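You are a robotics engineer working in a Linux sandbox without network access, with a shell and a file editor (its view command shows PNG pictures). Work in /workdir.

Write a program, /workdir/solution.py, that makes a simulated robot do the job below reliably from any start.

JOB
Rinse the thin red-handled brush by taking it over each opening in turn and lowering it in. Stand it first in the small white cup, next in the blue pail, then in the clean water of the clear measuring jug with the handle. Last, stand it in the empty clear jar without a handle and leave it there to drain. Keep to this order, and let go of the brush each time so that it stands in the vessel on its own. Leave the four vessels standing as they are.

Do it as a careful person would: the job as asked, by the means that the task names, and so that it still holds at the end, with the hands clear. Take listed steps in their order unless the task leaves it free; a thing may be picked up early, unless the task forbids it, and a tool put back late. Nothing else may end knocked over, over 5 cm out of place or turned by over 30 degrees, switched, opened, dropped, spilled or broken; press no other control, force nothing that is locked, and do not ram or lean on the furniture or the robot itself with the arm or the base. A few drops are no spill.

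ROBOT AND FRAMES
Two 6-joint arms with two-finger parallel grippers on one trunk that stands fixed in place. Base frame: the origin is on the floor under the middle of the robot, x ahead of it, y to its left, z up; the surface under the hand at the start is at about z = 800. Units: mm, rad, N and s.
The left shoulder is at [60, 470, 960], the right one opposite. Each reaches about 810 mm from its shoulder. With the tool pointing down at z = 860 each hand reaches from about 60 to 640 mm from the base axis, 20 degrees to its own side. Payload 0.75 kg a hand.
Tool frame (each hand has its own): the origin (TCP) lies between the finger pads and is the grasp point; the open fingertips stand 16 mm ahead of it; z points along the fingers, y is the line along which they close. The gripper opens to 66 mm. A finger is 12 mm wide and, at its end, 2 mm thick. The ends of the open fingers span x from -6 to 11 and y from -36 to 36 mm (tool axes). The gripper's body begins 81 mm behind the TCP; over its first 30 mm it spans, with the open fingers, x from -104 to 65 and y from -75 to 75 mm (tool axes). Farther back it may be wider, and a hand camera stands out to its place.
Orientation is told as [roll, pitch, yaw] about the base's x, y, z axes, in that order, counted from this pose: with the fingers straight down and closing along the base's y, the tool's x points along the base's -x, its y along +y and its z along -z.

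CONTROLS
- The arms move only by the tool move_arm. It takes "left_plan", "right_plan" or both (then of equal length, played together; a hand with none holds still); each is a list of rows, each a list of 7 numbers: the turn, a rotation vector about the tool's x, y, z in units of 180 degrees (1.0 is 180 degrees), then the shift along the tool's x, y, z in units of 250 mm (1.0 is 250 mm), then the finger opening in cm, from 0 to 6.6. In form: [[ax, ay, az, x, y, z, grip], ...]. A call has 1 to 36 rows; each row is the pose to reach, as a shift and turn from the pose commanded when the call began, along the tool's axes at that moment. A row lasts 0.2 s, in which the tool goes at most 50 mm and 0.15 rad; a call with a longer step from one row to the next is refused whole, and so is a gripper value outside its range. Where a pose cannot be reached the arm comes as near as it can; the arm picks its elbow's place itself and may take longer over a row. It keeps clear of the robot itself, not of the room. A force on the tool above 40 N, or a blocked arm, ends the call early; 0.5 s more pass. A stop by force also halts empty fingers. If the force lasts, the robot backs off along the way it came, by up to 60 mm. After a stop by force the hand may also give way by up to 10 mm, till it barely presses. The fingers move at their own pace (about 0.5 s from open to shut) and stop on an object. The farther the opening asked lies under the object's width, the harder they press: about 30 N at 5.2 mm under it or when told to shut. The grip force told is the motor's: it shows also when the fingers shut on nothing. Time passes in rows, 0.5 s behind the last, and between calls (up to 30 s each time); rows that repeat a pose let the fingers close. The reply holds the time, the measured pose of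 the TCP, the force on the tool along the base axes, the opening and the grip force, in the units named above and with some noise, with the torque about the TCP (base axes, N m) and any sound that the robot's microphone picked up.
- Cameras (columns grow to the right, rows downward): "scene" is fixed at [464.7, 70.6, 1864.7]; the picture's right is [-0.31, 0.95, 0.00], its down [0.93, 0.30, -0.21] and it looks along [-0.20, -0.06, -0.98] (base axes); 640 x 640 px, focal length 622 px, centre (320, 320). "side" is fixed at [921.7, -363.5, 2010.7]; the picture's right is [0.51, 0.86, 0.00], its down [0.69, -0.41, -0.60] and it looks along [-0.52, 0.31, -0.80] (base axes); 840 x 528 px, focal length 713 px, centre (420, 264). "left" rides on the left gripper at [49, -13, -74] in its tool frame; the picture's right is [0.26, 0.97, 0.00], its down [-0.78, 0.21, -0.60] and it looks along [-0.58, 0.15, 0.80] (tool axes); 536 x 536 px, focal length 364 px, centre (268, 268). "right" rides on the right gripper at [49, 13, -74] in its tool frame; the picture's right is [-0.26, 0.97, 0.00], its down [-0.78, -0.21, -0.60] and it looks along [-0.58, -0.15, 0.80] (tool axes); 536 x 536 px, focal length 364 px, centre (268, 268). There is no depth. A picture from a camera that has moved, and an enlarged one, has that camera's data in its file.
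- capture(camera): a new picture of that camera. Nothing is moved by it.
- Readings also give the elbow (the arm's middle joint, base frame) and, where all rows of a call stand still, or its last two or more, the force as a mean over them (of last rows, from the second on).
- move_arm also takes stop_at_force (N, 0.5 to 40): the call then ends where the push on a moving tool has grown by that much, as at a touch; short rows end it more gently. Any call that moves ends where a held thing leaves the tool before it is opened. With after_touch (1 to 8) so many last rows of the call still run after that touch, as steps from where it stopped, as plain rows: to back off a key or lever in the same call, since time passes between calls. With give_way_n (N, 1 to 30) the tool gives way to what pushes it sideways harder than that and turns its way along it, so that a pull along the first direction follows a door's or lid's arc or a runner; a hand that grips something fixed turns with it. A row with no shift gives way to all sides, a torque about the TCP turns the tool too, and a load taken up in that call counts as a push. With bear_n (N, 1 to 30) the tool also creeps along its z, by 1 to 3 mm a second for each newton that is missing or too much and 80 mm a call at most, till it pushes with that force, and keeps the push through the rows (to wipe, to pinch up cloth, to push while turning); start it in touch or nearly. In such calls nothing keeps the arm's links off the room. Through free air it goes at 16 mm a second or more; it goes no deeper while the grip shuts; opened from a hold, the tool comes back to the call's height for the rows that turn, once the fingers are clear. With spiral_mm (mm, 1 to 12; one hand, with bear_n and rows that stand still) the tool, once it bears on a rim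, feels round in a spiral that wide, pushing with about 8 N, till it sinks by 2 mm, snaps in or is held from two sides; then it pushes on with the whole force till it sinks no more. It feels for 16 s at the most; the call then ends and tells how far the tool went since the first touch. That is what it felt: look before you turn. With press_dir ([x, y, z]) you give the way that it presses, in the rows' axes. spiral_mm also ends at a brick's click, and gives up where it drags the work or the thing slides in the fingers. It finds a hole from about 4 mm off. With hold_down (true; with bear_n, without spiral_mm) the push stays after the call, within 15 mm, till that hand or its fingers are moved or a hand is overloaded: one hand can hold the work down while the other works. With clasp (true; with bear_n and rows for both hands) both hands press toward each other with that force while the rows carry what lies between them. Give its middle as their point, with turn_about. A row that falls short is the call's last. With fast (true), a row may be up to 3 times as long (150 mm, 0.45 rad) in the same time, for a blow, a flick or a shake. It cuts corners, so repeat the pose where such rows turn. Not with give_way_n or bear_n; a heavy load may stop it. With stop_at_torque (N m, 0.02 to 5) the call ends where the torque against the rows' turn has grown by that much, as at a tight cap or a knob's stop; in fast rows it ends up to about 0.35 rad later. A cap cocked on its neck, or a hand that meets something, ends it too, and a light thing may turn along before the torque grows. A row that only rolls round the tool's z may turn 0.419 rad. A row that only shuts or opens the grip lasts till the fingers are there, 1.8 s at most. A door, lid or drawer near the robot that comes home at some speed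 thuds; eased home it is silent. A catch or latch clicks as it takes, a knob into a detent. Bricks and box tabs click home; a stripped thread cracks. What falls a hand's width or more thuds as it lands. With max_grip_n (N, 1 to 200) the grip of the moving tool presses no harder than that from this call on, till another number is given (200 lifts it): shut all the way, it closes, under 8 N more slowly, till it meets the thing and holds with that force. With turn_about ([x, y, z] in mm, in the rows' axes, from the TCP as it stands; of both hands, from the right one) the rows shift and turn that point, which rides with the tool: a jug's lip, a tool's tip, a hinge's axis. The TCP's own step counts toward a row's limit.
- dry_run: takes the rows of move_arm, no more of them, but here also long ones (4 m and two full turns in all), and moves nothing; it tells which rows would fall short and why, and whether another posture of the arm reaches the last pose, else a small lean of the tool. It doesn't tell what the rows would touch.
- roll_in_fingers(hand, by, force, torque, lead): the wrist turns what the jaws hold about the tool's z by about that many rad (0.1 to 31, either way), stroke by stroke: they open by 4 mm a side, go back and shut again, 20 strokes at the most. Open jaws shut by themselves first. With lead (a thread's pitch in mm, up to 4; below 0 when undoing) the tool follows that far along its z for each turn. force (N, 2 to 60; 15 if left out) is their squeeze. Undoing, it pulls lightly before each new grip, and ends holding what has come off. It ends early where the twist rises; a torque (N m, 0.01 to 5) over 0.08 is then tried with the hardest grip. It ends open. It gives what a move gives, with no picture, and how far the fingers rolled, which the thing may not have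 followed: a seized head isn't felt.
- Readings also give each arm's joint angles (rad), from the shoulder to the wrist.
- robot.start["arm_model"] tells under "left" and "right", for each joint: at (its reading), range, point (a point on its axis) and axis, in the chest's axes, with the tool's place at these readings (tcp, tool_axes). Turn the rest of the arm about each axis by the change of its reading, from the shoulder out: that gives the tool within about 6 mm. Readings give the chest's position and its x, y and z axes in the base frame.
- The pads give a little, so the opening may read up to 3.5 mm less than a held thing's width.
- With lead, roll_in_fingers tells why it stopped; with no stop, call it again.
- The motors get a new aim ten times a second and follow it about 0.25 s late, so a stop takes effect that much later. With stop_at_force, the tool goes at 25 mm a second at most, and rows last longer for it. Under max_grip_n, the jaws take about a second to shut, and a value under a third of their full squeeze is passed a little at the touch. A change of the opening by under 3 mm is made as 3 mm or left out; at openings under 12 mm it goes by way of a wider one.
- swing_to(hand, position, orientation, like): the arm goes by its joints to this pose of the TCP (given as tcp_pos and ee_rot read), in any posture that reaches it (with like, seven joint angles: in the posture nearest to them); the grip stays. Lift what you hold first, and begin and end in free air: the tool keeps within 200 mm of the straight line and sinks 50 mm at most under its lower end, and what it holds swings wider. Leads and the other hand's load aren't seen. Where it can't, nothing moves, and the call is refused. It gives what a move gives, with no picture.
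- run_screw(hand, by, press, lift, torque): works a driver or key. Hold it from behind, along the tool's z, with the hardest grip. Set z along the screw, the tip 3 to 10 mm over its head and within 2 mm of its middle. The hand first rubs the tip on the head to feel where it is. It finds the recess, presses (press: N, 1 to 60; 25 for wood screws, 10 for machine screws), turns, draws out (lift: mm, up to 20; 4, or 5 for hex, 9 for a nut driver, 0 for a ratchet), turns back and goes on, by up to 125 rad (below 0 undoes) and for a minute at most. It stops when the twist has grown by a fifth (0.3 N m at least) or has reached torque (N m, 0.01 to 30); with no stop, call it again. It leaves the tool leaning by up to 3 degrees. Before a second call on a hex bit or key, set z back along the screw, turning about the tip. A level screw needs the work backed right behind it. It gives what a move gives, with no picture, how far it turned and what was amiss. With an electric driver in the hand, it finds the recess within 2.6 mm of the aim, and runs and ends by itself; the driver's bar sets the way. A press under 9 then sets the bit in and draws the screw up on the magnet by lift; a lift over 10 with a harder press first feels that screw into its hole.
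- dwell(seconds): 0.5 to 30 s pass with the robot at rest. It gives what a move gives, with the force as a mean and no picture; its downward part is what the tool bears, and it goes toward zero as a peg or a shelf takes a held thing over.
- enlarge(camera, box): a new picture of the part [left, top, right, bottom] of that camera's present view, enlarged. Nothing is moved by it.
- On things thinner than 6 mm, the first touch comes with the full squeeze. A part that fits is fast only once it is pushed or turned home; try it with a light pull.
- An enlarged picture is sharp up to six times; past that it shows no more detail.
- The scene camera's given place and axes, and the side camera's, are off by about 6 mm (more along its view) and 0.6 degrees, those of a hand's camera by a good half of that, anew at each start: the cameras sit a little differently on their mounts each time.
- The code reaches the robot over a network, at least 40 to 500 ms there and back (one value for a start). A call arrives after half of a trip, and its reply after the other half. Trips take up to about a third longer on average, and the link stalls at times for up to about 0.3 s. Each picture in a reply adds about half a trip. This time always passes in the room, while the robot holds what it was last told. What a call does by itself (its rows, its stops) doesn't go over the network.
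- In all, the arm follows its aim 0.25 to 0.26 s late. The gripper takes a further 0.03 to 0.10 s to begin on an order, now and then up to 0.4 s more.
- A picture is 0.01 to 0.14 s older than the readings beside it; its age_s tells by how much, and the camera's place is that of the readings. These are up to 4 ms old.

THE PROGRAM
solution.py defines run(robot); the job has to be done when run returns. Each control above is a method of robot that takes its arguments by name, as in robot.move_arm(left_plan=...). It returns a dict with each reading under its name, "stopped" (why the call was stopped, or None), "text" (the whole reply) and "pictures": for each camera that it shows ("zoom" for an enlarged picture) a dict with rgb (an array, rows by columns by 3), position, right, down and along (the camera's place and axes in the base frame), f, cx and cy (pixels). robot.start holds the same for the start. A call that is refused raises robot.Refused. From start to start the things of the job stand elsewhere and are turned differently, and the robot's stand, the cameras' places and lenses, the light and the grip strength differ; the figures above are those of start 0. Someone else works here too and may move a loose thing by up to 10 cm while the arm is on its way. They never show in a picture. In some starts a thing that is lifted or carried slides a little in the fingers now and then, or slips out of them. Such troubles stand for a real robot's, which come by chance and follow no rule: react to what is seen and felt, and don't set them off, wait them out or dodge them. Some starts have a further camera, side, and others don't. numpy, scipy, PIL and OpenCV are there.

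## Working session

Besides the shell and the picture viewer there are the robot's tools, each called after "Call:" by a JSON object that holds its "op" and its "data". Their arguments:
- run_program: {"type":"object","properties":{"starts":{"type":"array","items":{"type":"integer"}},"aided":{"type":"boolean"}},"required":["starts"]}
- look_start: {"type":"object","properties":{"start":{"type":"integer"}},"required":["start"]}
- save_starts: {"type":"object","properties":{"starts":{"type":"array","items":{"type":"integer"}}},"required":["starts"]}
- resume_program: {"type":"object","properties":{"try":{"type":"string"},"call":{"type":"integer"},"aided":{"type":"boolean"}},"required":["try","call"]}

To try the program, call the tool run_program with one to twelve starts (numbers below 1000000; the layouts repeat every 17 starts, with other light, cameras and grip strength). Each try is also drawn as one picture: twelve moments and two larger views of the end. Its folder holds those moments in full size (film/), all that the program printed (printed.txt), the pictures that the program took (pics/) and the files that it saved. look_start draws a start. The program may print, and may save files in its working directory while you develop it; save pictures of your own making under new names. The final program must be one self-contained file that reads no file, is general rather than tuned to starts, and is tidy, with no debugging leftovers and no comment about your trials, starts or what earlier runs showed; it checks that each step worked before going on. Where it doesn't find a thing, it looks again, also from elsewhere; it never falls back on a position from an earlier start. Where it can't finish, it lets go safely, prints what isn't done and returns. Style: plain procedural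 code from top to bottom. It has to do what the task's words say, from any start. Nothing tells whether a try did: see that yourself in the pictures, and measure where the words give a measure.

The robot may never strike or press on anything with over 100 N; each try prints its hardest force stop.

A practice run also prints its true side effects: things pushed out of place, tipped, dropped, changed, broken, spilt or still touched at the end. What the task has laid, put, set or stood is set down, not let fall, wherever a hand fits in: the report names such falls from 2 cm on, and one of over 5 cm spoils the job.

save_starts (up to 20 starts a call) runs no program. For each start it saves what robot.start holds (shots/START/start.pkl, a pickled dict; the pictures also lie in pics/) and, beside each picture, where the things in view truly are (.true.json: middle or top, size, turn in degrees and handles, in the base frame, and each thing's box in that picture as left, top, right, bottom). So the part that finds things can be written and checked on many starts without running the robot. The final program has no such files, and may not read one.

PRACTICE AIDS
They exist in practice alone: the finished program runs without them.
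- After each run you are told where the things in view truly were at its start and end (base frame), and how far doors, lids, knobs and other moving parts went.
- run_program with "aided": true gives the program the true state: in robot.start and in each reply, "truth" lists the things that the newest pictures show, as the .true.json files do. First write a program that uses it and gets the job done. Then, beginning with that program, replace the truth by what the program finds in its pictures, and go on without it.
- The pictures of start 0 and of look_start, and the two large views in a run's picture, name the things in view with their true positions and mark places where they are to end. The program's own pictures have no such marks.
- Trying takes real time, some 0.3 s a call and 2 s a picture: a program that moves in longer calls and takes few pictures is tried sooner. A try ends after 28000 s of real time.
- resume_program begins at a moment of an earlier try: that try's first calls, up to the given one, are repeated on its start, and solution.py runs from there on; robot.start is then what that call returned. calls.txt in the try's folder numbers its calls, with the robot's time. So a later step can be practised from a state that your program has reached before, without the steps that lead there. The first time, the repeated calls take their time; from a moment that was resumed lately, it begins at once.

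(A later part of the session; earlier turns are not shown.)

View /workdir/dev/scenes0.png

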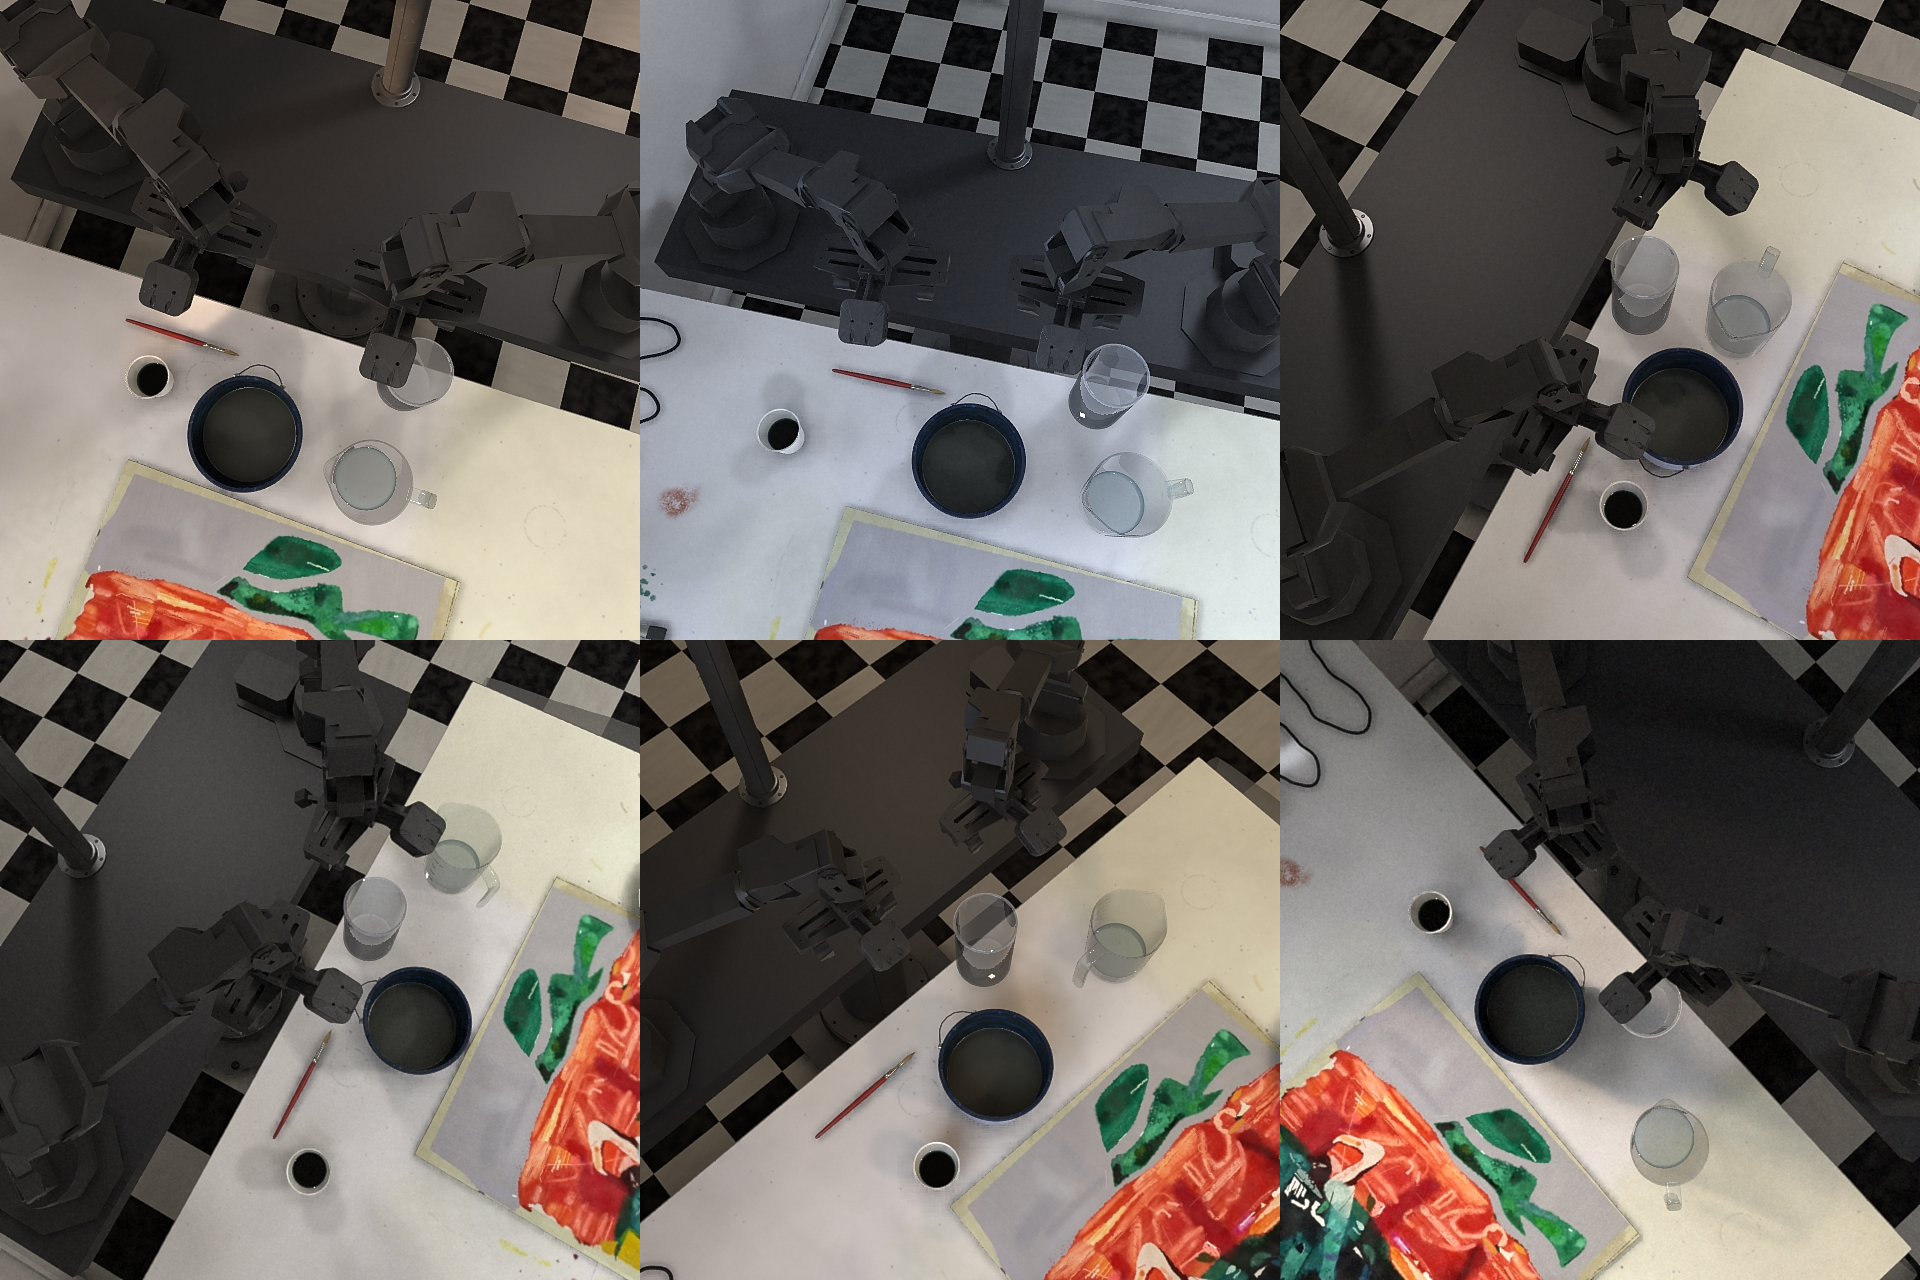

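View /workdir/dev/scenes6.png

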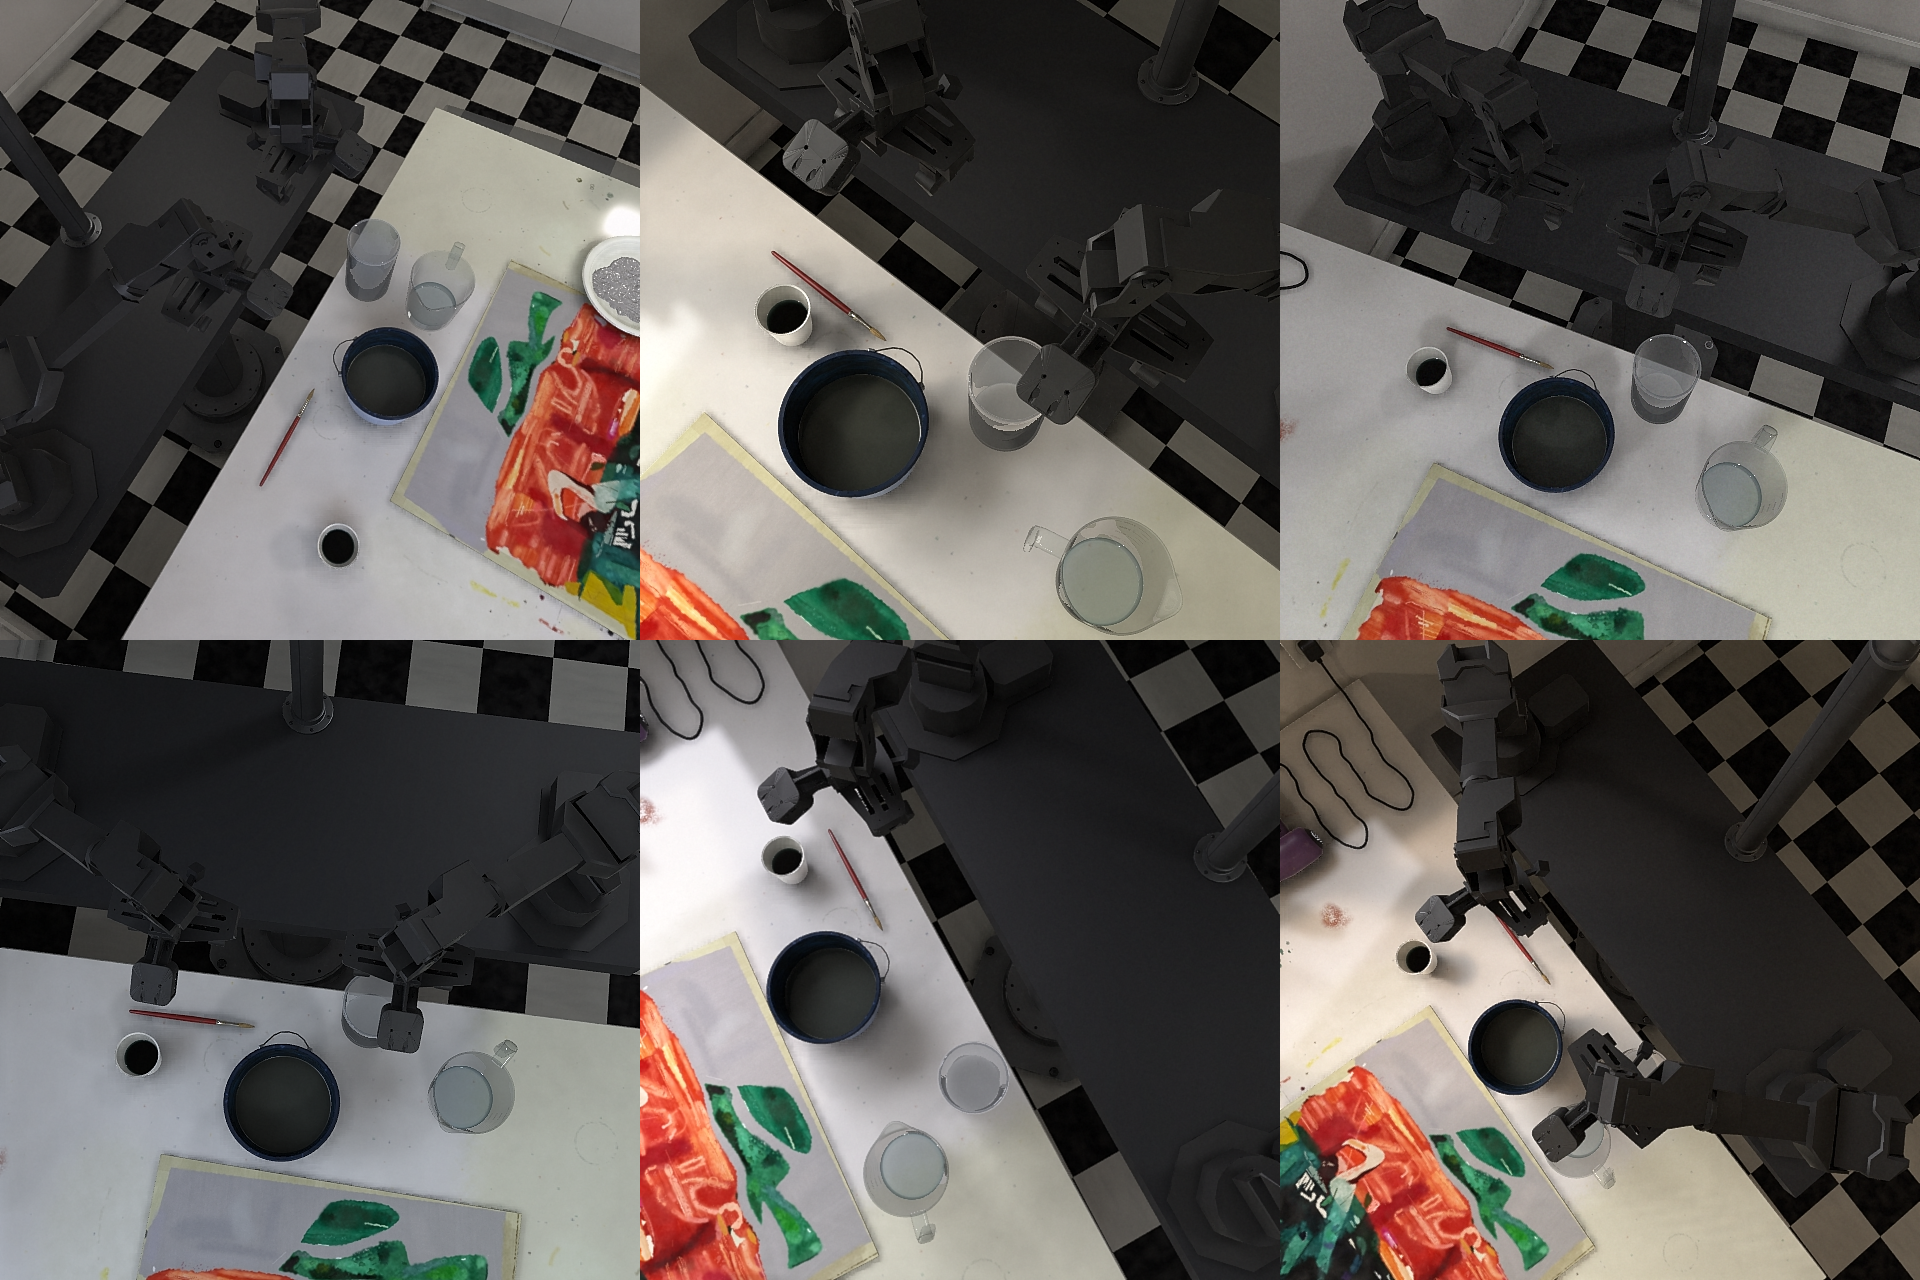

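View /workdir/dev/scenes12.png

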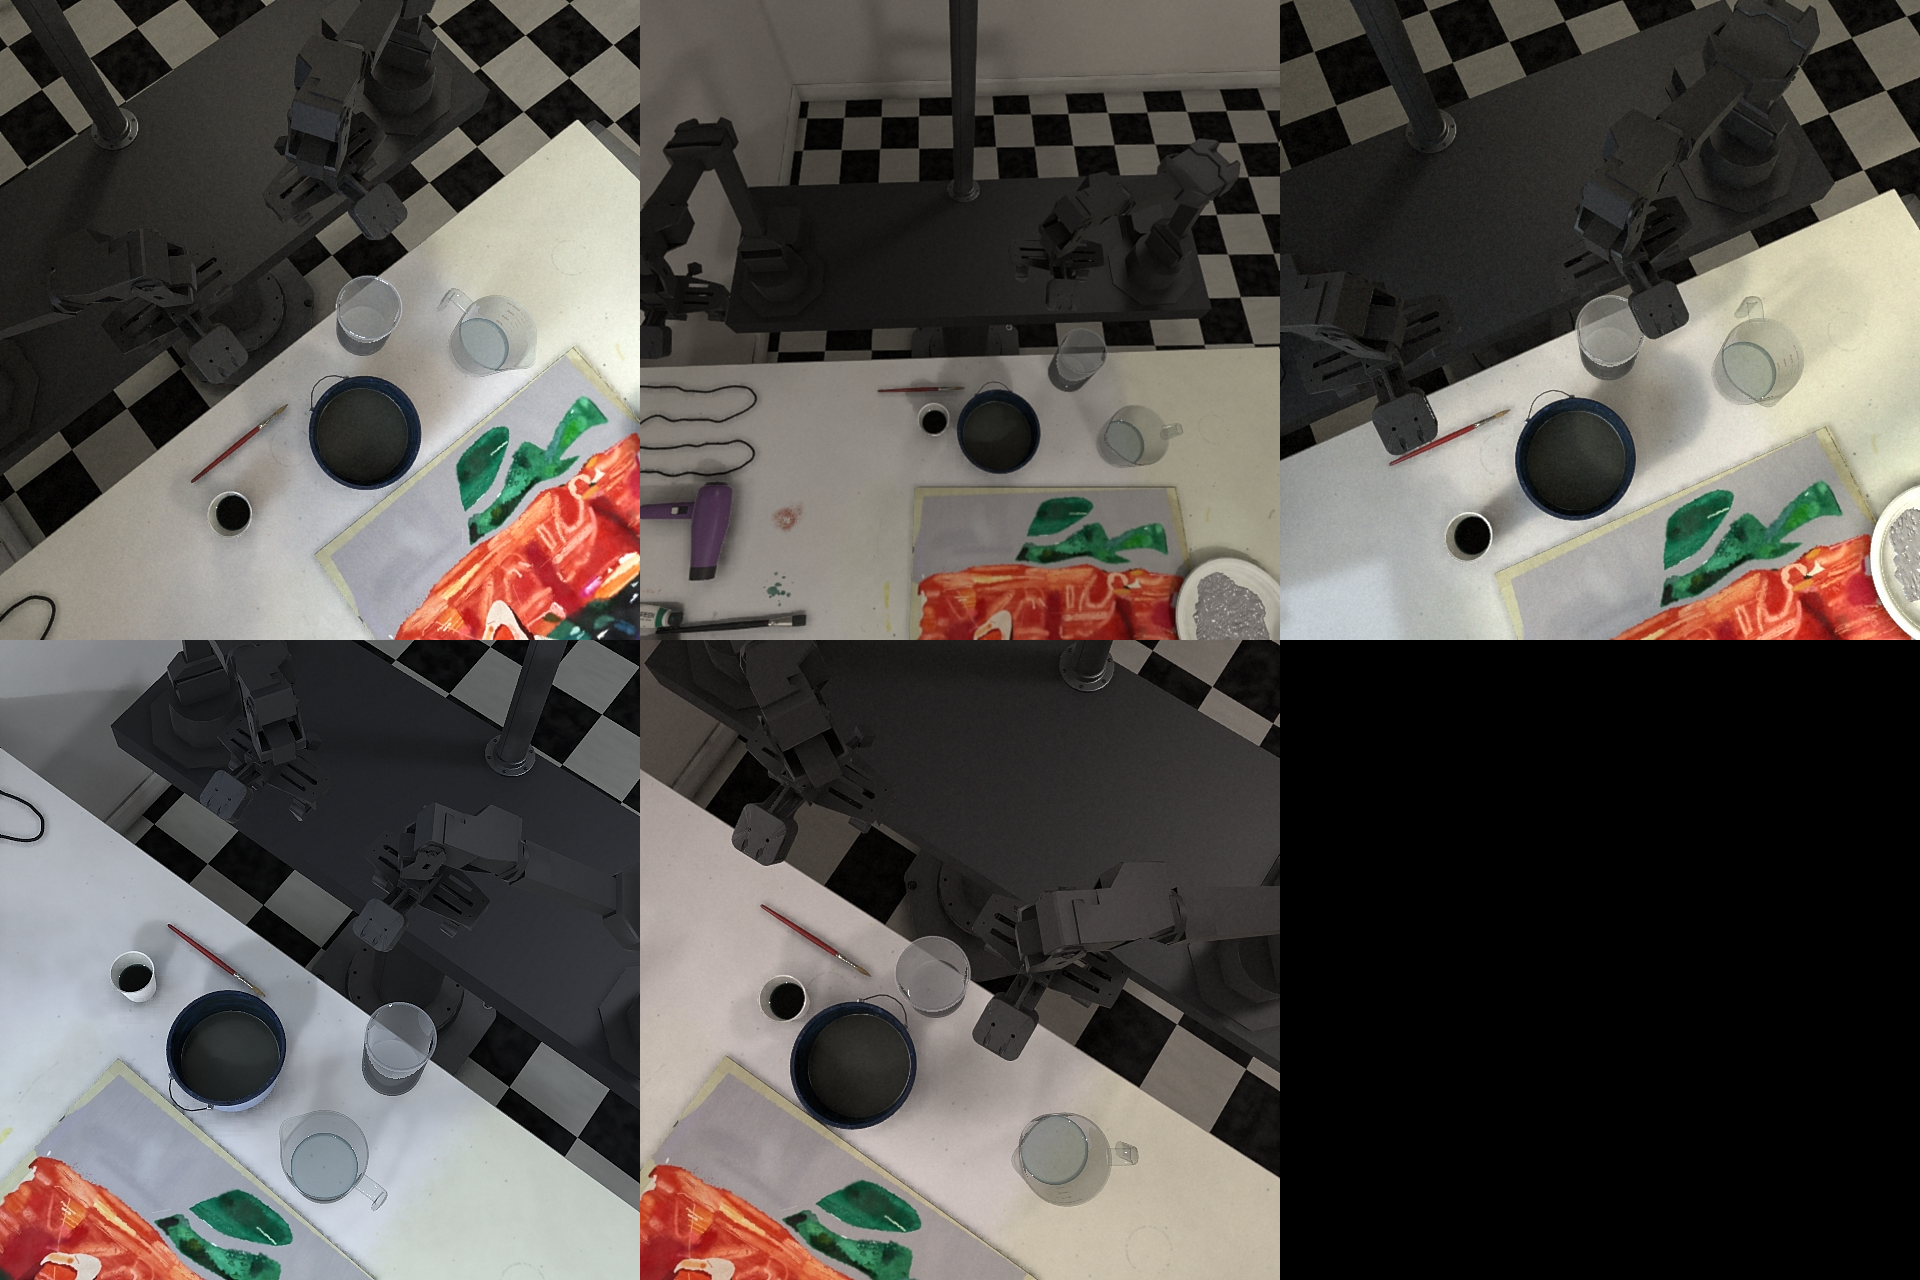

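```bash
cd /workdir; cat > dev/base.py <<'E'
import numpy as np, pickle, time
from scipy.spatial.transform import Rotation as Rot
R0 = np.diag([-1.0, 1.0, -1.0])
def pose(r, h):
    return np.array(r[h+'_tcp_pos'], float), Rot.from_euler('xyz', r[h+'_ee_rot']).as_matrix() @ R0
def rpy(R):
    return Rot.from_matrix(R @ R0.T).as_euler('xyz').tolist()
def proj(c, P):
    d = np.asarray(P, float) - c['position']
    z = d @ c['along']
    return np.stack([c['cx'] + c['f'] * (d @ c['right']) / z, c['cy'] + c['f'] * (d @ c['down']) / z], -1)
def rows_to(p0, Ra, p1, Rb, grip, step=40, turn=0.12, hold=1):
    d = Ra.T @ (np.asarray(p1) - p0); w = Rot.from_matrix(Ra.T @ Rb).as_rotvec()
    n = int(max(1, np.ceil(np.linalg.norm(d)/step), np.ceil(np.linalg.norm(w)/turn)))
    rows = [list(w*(k+1)/n/np.pi) + list(d*(k+1)/n/250) + [grip] for k in range(n)]
    return rows + [rows[-1]]*hold
def toolR(z, x):
    z = np.asarray(z, float); z = z/np.linalg.norm(z)
    x = np.asarray(x, float); x = x - z*(x@z); x /= np.linalg.norm(x)
    return np.stack([x, np.cross(z, x), z], 1)
E
cat > dev/p1.py <<'E'
def run(robot):
    log = []
    r = robot.start
    print([k for k in dir(robot) if not k.startswith('_')])
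    T = {t['name']: t for t in r['truth']} if isinstance(r['truth'], list) else r['truth']
    print(r['truth'])
    plans = {}
    for h, y in (('left', 480), ('right', -480)):
        p, R = pose(r, h)
        plans[h] = rows_to(p, R, [300, y, 1150], R0, 6.6)
    n = max(len(v) for v in plans.values())
    for h in plans: plans[h] += [plans[h][-1]]*(n-len(plans[h]))
    t0 = time.time()
    r = robot.move_arm(left_plan=plans['left'], right_plan=plans['right'])
    print(time.time()-t0, r['text'], list(r['pictures']), list(r))
    for cam in ('scene', 'side'):
        c = robot.capture(camera=cam)
        print(c['text'], list(c))
        log.append((cam, c))
        c = c['pictures'][cam]
        for name, t in T.items():
            if 'size' not in t: continue
            u = proj(c, t['centre']); dist = np.linalg.norm(np.array(t['centre'])-c['position'])
            s = c['f']*max(t['size'])*0.68/dist
            box = [int(u[0]-s), int(u[1]-s), int(u[0]+s), int(u[1]+s)]
            try:
                z = robot.enlarge(camera=cam, box=box)
            except robot.Refused as e:
                print('refused', e); continue
            zz = z['pictures']['zoom']
            print(name, box, zz['rgb'].shape, zz['f'], zz['cx'], zz['cy'], zz['along'], z['text'][:300])
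            log.append((cam+' '+name, z))
    pickle.dump(log, open('log.pkl', 'wb'))
E
cat dev/base.py dev/p1.py > solution.py
```

```text
(no output)
```

Call:
{"op": "run_program", "data": {"starts": [0], "aided": true}}

```text
start 0: the program ran to its end; ended at 6 s after 13 calls; force stops 0; side effects: none; picture: runs/002_start0/film.png
truly, at the start (base frame, mm): red round brush middle [350.0, -220.0, 805.0], turned 90.0 degrees; mixing cup middle [434.0, -233.0, 836.0], turned 59.0 degrees; water pail middle [468.0, -50.0, 856.0], turned 90.0 degrees; measuring jug middle [480.0, 165.0, 872.0], turned 90.0 degrees; clear water jar middle [310.0, 169.0, 885.0], turned 101.0 degrees; pail's wire loop middle [372.0, -55.0, 898.0], turned to -0.0 degrees (shut 0.0, open 85.0)
truly, at the end (base frame, mm): red round brush middle [350.0, -220.0, 805.0], turned 90.0 degrees; mixing cup middle [434.0, -233.0, 836.0], turned 59.0 degrees; water pail middle [468.0, -50.0, 856.0], turned 90.0 degrees; measuring jug middle [480.0, 165.0, 872.0], turned 90.0 degrees; clear water jar middle [310.0, 169.0, 885.0], turned 101.0 degrees
truly, parts that move: pail's wire loop turns from 0 (shut) to 85 (open) degrees: -0 at the start, -0 to -0 on the way, -0 at the end
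9]
right_ee_rot: [0.014, 0.01, -0.004]
right_ft_force: [2.2, 0.8, 2.2]
right_wrist_torque: [-0.04, 0.22, -0.06]
right_gripper_width: 66.0
right_finger_force: 0.0
right_joint angles: [-0.07, -0.344, 0.0, 1.625, 0.014, 1.874, -0.063]
right_elbow: [15.0, -467.0, 1263.2]
left joints allow a turn about the tool's z of: [2.967, -2.967]
right joints allow a turn about the tool's z of: [2.967, -2.967]
chest position: [0.1, 0.1, 959.9]
chest axes: [[1.0, 0.0, 0.0], [0.0, 1.0, 0.0], [0.0, 0.0, 1.0]] [] ['stopped', 'text', 'clock', 'left_tcp_pos', 'left_ee_rot', 'left_ft_force', 'left_wrist_torque', 'left_gripper_width', 'left_finger_force', 'left_joint angles', 'left_elbow', 'right_tcp_pos', 'right_ee_rot', 'right_ft_force', 'right_wrist_torque', 'right_gripper_width', 'right_finger_force', 'right_joint angles', 'right_elbow', "left joints allow a turn about the tool's z of", "right joints allow a turn about the tool's z of", 'chest position', 'chest axes', 'truth', 'pictures']
taken ['stopped', 'text', 'taken', 'truth', 'pictures']
red round brush [100, 256, 260, 416] (640, 640, 3) 2486.5 880.0 256.0 [-0.1995 -0.064  -0.9778] 4.00 times; it has an f, cx and cy of its own
mixing cup [123, 350, 179, 406] (640, 640, 3) 7104.2 2251.4 -342.9 [-0.1995 -0.064  -0.9778] 11.43 times; it has an f, cx and cy of its own
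water pail [175, 360, 319, 503] (640, 640, 3) 2762.8 644.4 -175.6 [-0.1995 -0.064  -0.9778] 4.44 times; it has an f, cx and cy of its own
measuring jug [301, 408, 448, 555] (640, 640, 3) 2706.4 82.7 -383.1 [-0.1995 -0.064  -0.9778] 4.35 times; it has an f, cx and cy of its own
clear water jar [337, 305, 481, 449] (640, 640, 3) 2762.8 -75.6 66.7 [-0.1995 -0.064  -0.9778] 4.44 times; it has an f, cx and cy of its own
taken ['stopped', 'text', 'taken', 'truth', 'pictures']
red round brush [252, 336, 404, 487] (528, 840, 3) 2492.4 741.7 -251.8 [-0.5159  0.3053 -0.8004] 3.50 times; it has an f, cx and cy of its own
mixing cup [314, 419, 368, 473] (528, 840, 3) 6969.6 1192.4 -1515.6 [-0.5159  0.3053 -0.8004] 9.78 times; it has an f, cx and cy of its own
water pail [376, 342, 507, 472] (528, 840, 3) 2895.1 332.7 -316.8 [-0.5159  0.3053 -0.8004] 4.06 times; it has an f, cx and cy of its own
measuring jug [482, 290, 608, 416] (528, 840, 3) 2987.0 -103.8 -109.0 [-0.5159  0.3053 -0.8004] 4.19 times; it has an f, cx and cy of its own
clear water jar [436, 223, 555, 342] (528, 840, 3) 3162.7 85.0 181.9 [-0.5159  0.3053 -0.8004] 4.44 times; it has an f, cx and cy of its own
```

```bash
cd /workdir; ls -R runs/002_start0 | head -60; head -c 2500 runs/002_start0/printed.txt; cat runs/002_start0/calls.txt; python3 -c "
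from PIL import Image
import pickle
L=pickle.load(open('runs/002_start0/log.pkl','rb'))
W=Image.new('RGB',(1920,1280))
for j,(n,r) in enumerate(L[:6]):
    W.paste(Image.fromarray(list(r['pictures'].values())[0]['rgb']),((j%3)*640,(j//3)*640))
W.save('dev/a.png')
W=Image.new('RGB',(1680,528*3))
for j,(n,r) in enumerate(L[6:]):
    W.paste(Image.fromarray(list(r['pictures'].values())[0]['rgb']),((j%2)*840,(j//2)*528))
W.save('dev/b.png')
"
```

```text
runs/002_start0:
calls.txt
film
film.png
log.pkl
pics
printed.txt
solution.py

runs/002_start0/film:
00_0s.png
01_0s.png
02_0s.png
03_3s.png
04_3s.png
05_3s.png
06_3s.png
07_3s.png
08_3s.png
09_6s.png
10_6s.png
11_6s.png

runs/002_start0/pics:
000_left.json
000_left.png
000_right.json
000_right.png
000_scene.json
000_scene.png
000_side.json
000_side.png
002_scene.json
002_scene.png
003_zoom.json
003_zoom.png
004_zoom.json
004_zoom.png
005_zoom.json
005_zoom.png
006_zoom.json
006_zoom.png
007_zoom.json
007_zoom.png
008_side.json
008_side.png
009_zoom.json
009_zoom.png
010_zoom.json
010_zoom.png
011_zoom.json
011_zoom.png
012_zoom.json
012_zoom.png
013_zoom.json
013_zoom.png
['Refused', 'start']
[{'name': 'red round brush', 'centre': [350.0, -220.0, 805.0], 'size': [210.0, 10.0, 10.0], 'yaw': 90.0, 'tilt': 1, 'foot_top_z': [798.0, 812.0]}, {'name': 'mixing cup', 'centre': [434.0, -233.0, 836.0], 'size': [71.0, 69.0, 71.0], 'yaw': 59.0, 'tilt': 0, 'foot_top_z': [800.0, 871.0]}, {'name': 'water pail', 'centre': [468.0, -50.0, 856.0], 'size': [168.0, 172.0, 112.0], 'yaw': 90.0, 'tilt': 0, 'foot_top_z': [800.0, 912.0]}, {'name': 'measuring jug', 'centre': [480.0, 165.0, 872.0], 'size': [173.0, 120.0, 145.0], 'yaw': 90.0, 'tilt': 0, 'foot_top_z': [800.0, 945.0], 'handles': [[480.0, 245.0, 880.0]]}, {'name': 'clear water jar', 'centre':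 [310.0, 169.0, 885.0], 'size': [98.0, 96.0, 170.0], 'yaw': 101.0, 'tilt': 0, 'foot_top_z': [800.0, 970.0]}, {'name': "pail's wire loop", 'centre': [372.0, -55.0, 898.0], 'moves': 'turns', 'axis': [-0.07, 1.0, 0.0], 'pivot': [391.0, -92.0, 898.0], 'now': -0.0, 'shut_open': [0.0, 85.0]}]
3.5766096115112305 clock: 2.9
left_tcp_pos: [302.1, 482.2, 1147.1]
left_ee_rot: [-0.019, 0.014, 0.002]
left_ft_force: [10.5, -0.8, 10.6]
left_wrist_torque: [0.0, 0.46, 0.06]
left_gripper_width: 66.0
left_finger_force: 0.0
left_joint angles: [-0.066, -0.335, 0.0, 1.623, 0.019, 1.871, -0.059]
left_elbow: [17.1, 466.8, 1263.0]
right_tcp_pos: [299.5, -484.3, 1148.9]
right_ee_rot: [0.014, 0.01, -0.004]
right_ft_force: [2.2, 0.8, 2.2]
right_wrist_torque: [-0.04, 0.22, -0.06]
right_gripper_width: 66.0
right_finger_force: 0.0
right_joint angles: [-0.07, -0.344, 0.0, 1.625, 0.014, 1.874, -0.063]
right_elbow: [15.0, -467.0, 1263.2]
left joints allow a turn about the tool's z of: [2.967, -2.967]
right joints allow a turn about the tool's z of: [2.967, -2.967]
chest position: [0.1, 0.1, 959.9]
chest axes: [[1.0, 0.0, 0.0], [0.0, 1.0, 0.0], [0.0, 0.0, 1.0]] [] ['stopped', 'text', 'clock', 'left_tcp_pos', 'left_ee_rot', 'left_ft_force', 'left_wrist_torque', 'left_gripper_width', 'left_finger_force', 'left_joint angles', 'left_elbow', 'right_tcp_pos', 'right_ee_rot', 'right_ft_force', 'right_wrist_torque', 'right_gripper_width', 'right_finger_force', 'right_joint angles', 'right_elbow', "left joints allow a turn about the tool's z of", "right joints allow a turn about the tool's z of", 'chest position', 'chest axes', 'truth', 'pictures']
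taken ['stopped', 'text', 'taken', 'truth', 'pictures']
red round brush [100, 256, 260, 416] (640, 640, 3) 2486.5 880.0 256.0 [-0.1995 -0.064  -0.9778] 4.00 times; it has an f, cx and cy of its own
m1 2.9 s move_arm
2 3.0 s capture
3 3.2 s enlarge
4 3.4 s enlarge
5 3.7 s enlarge
6 3.9 s enlarge
7 4.1 s enlarge
8 4.3 s capture
9 4.5 s enlarge
10 4.8 s enlarge
11 5.0 s enlarge
12 5.2 s enlarge
13 5.4 s enlarge
```

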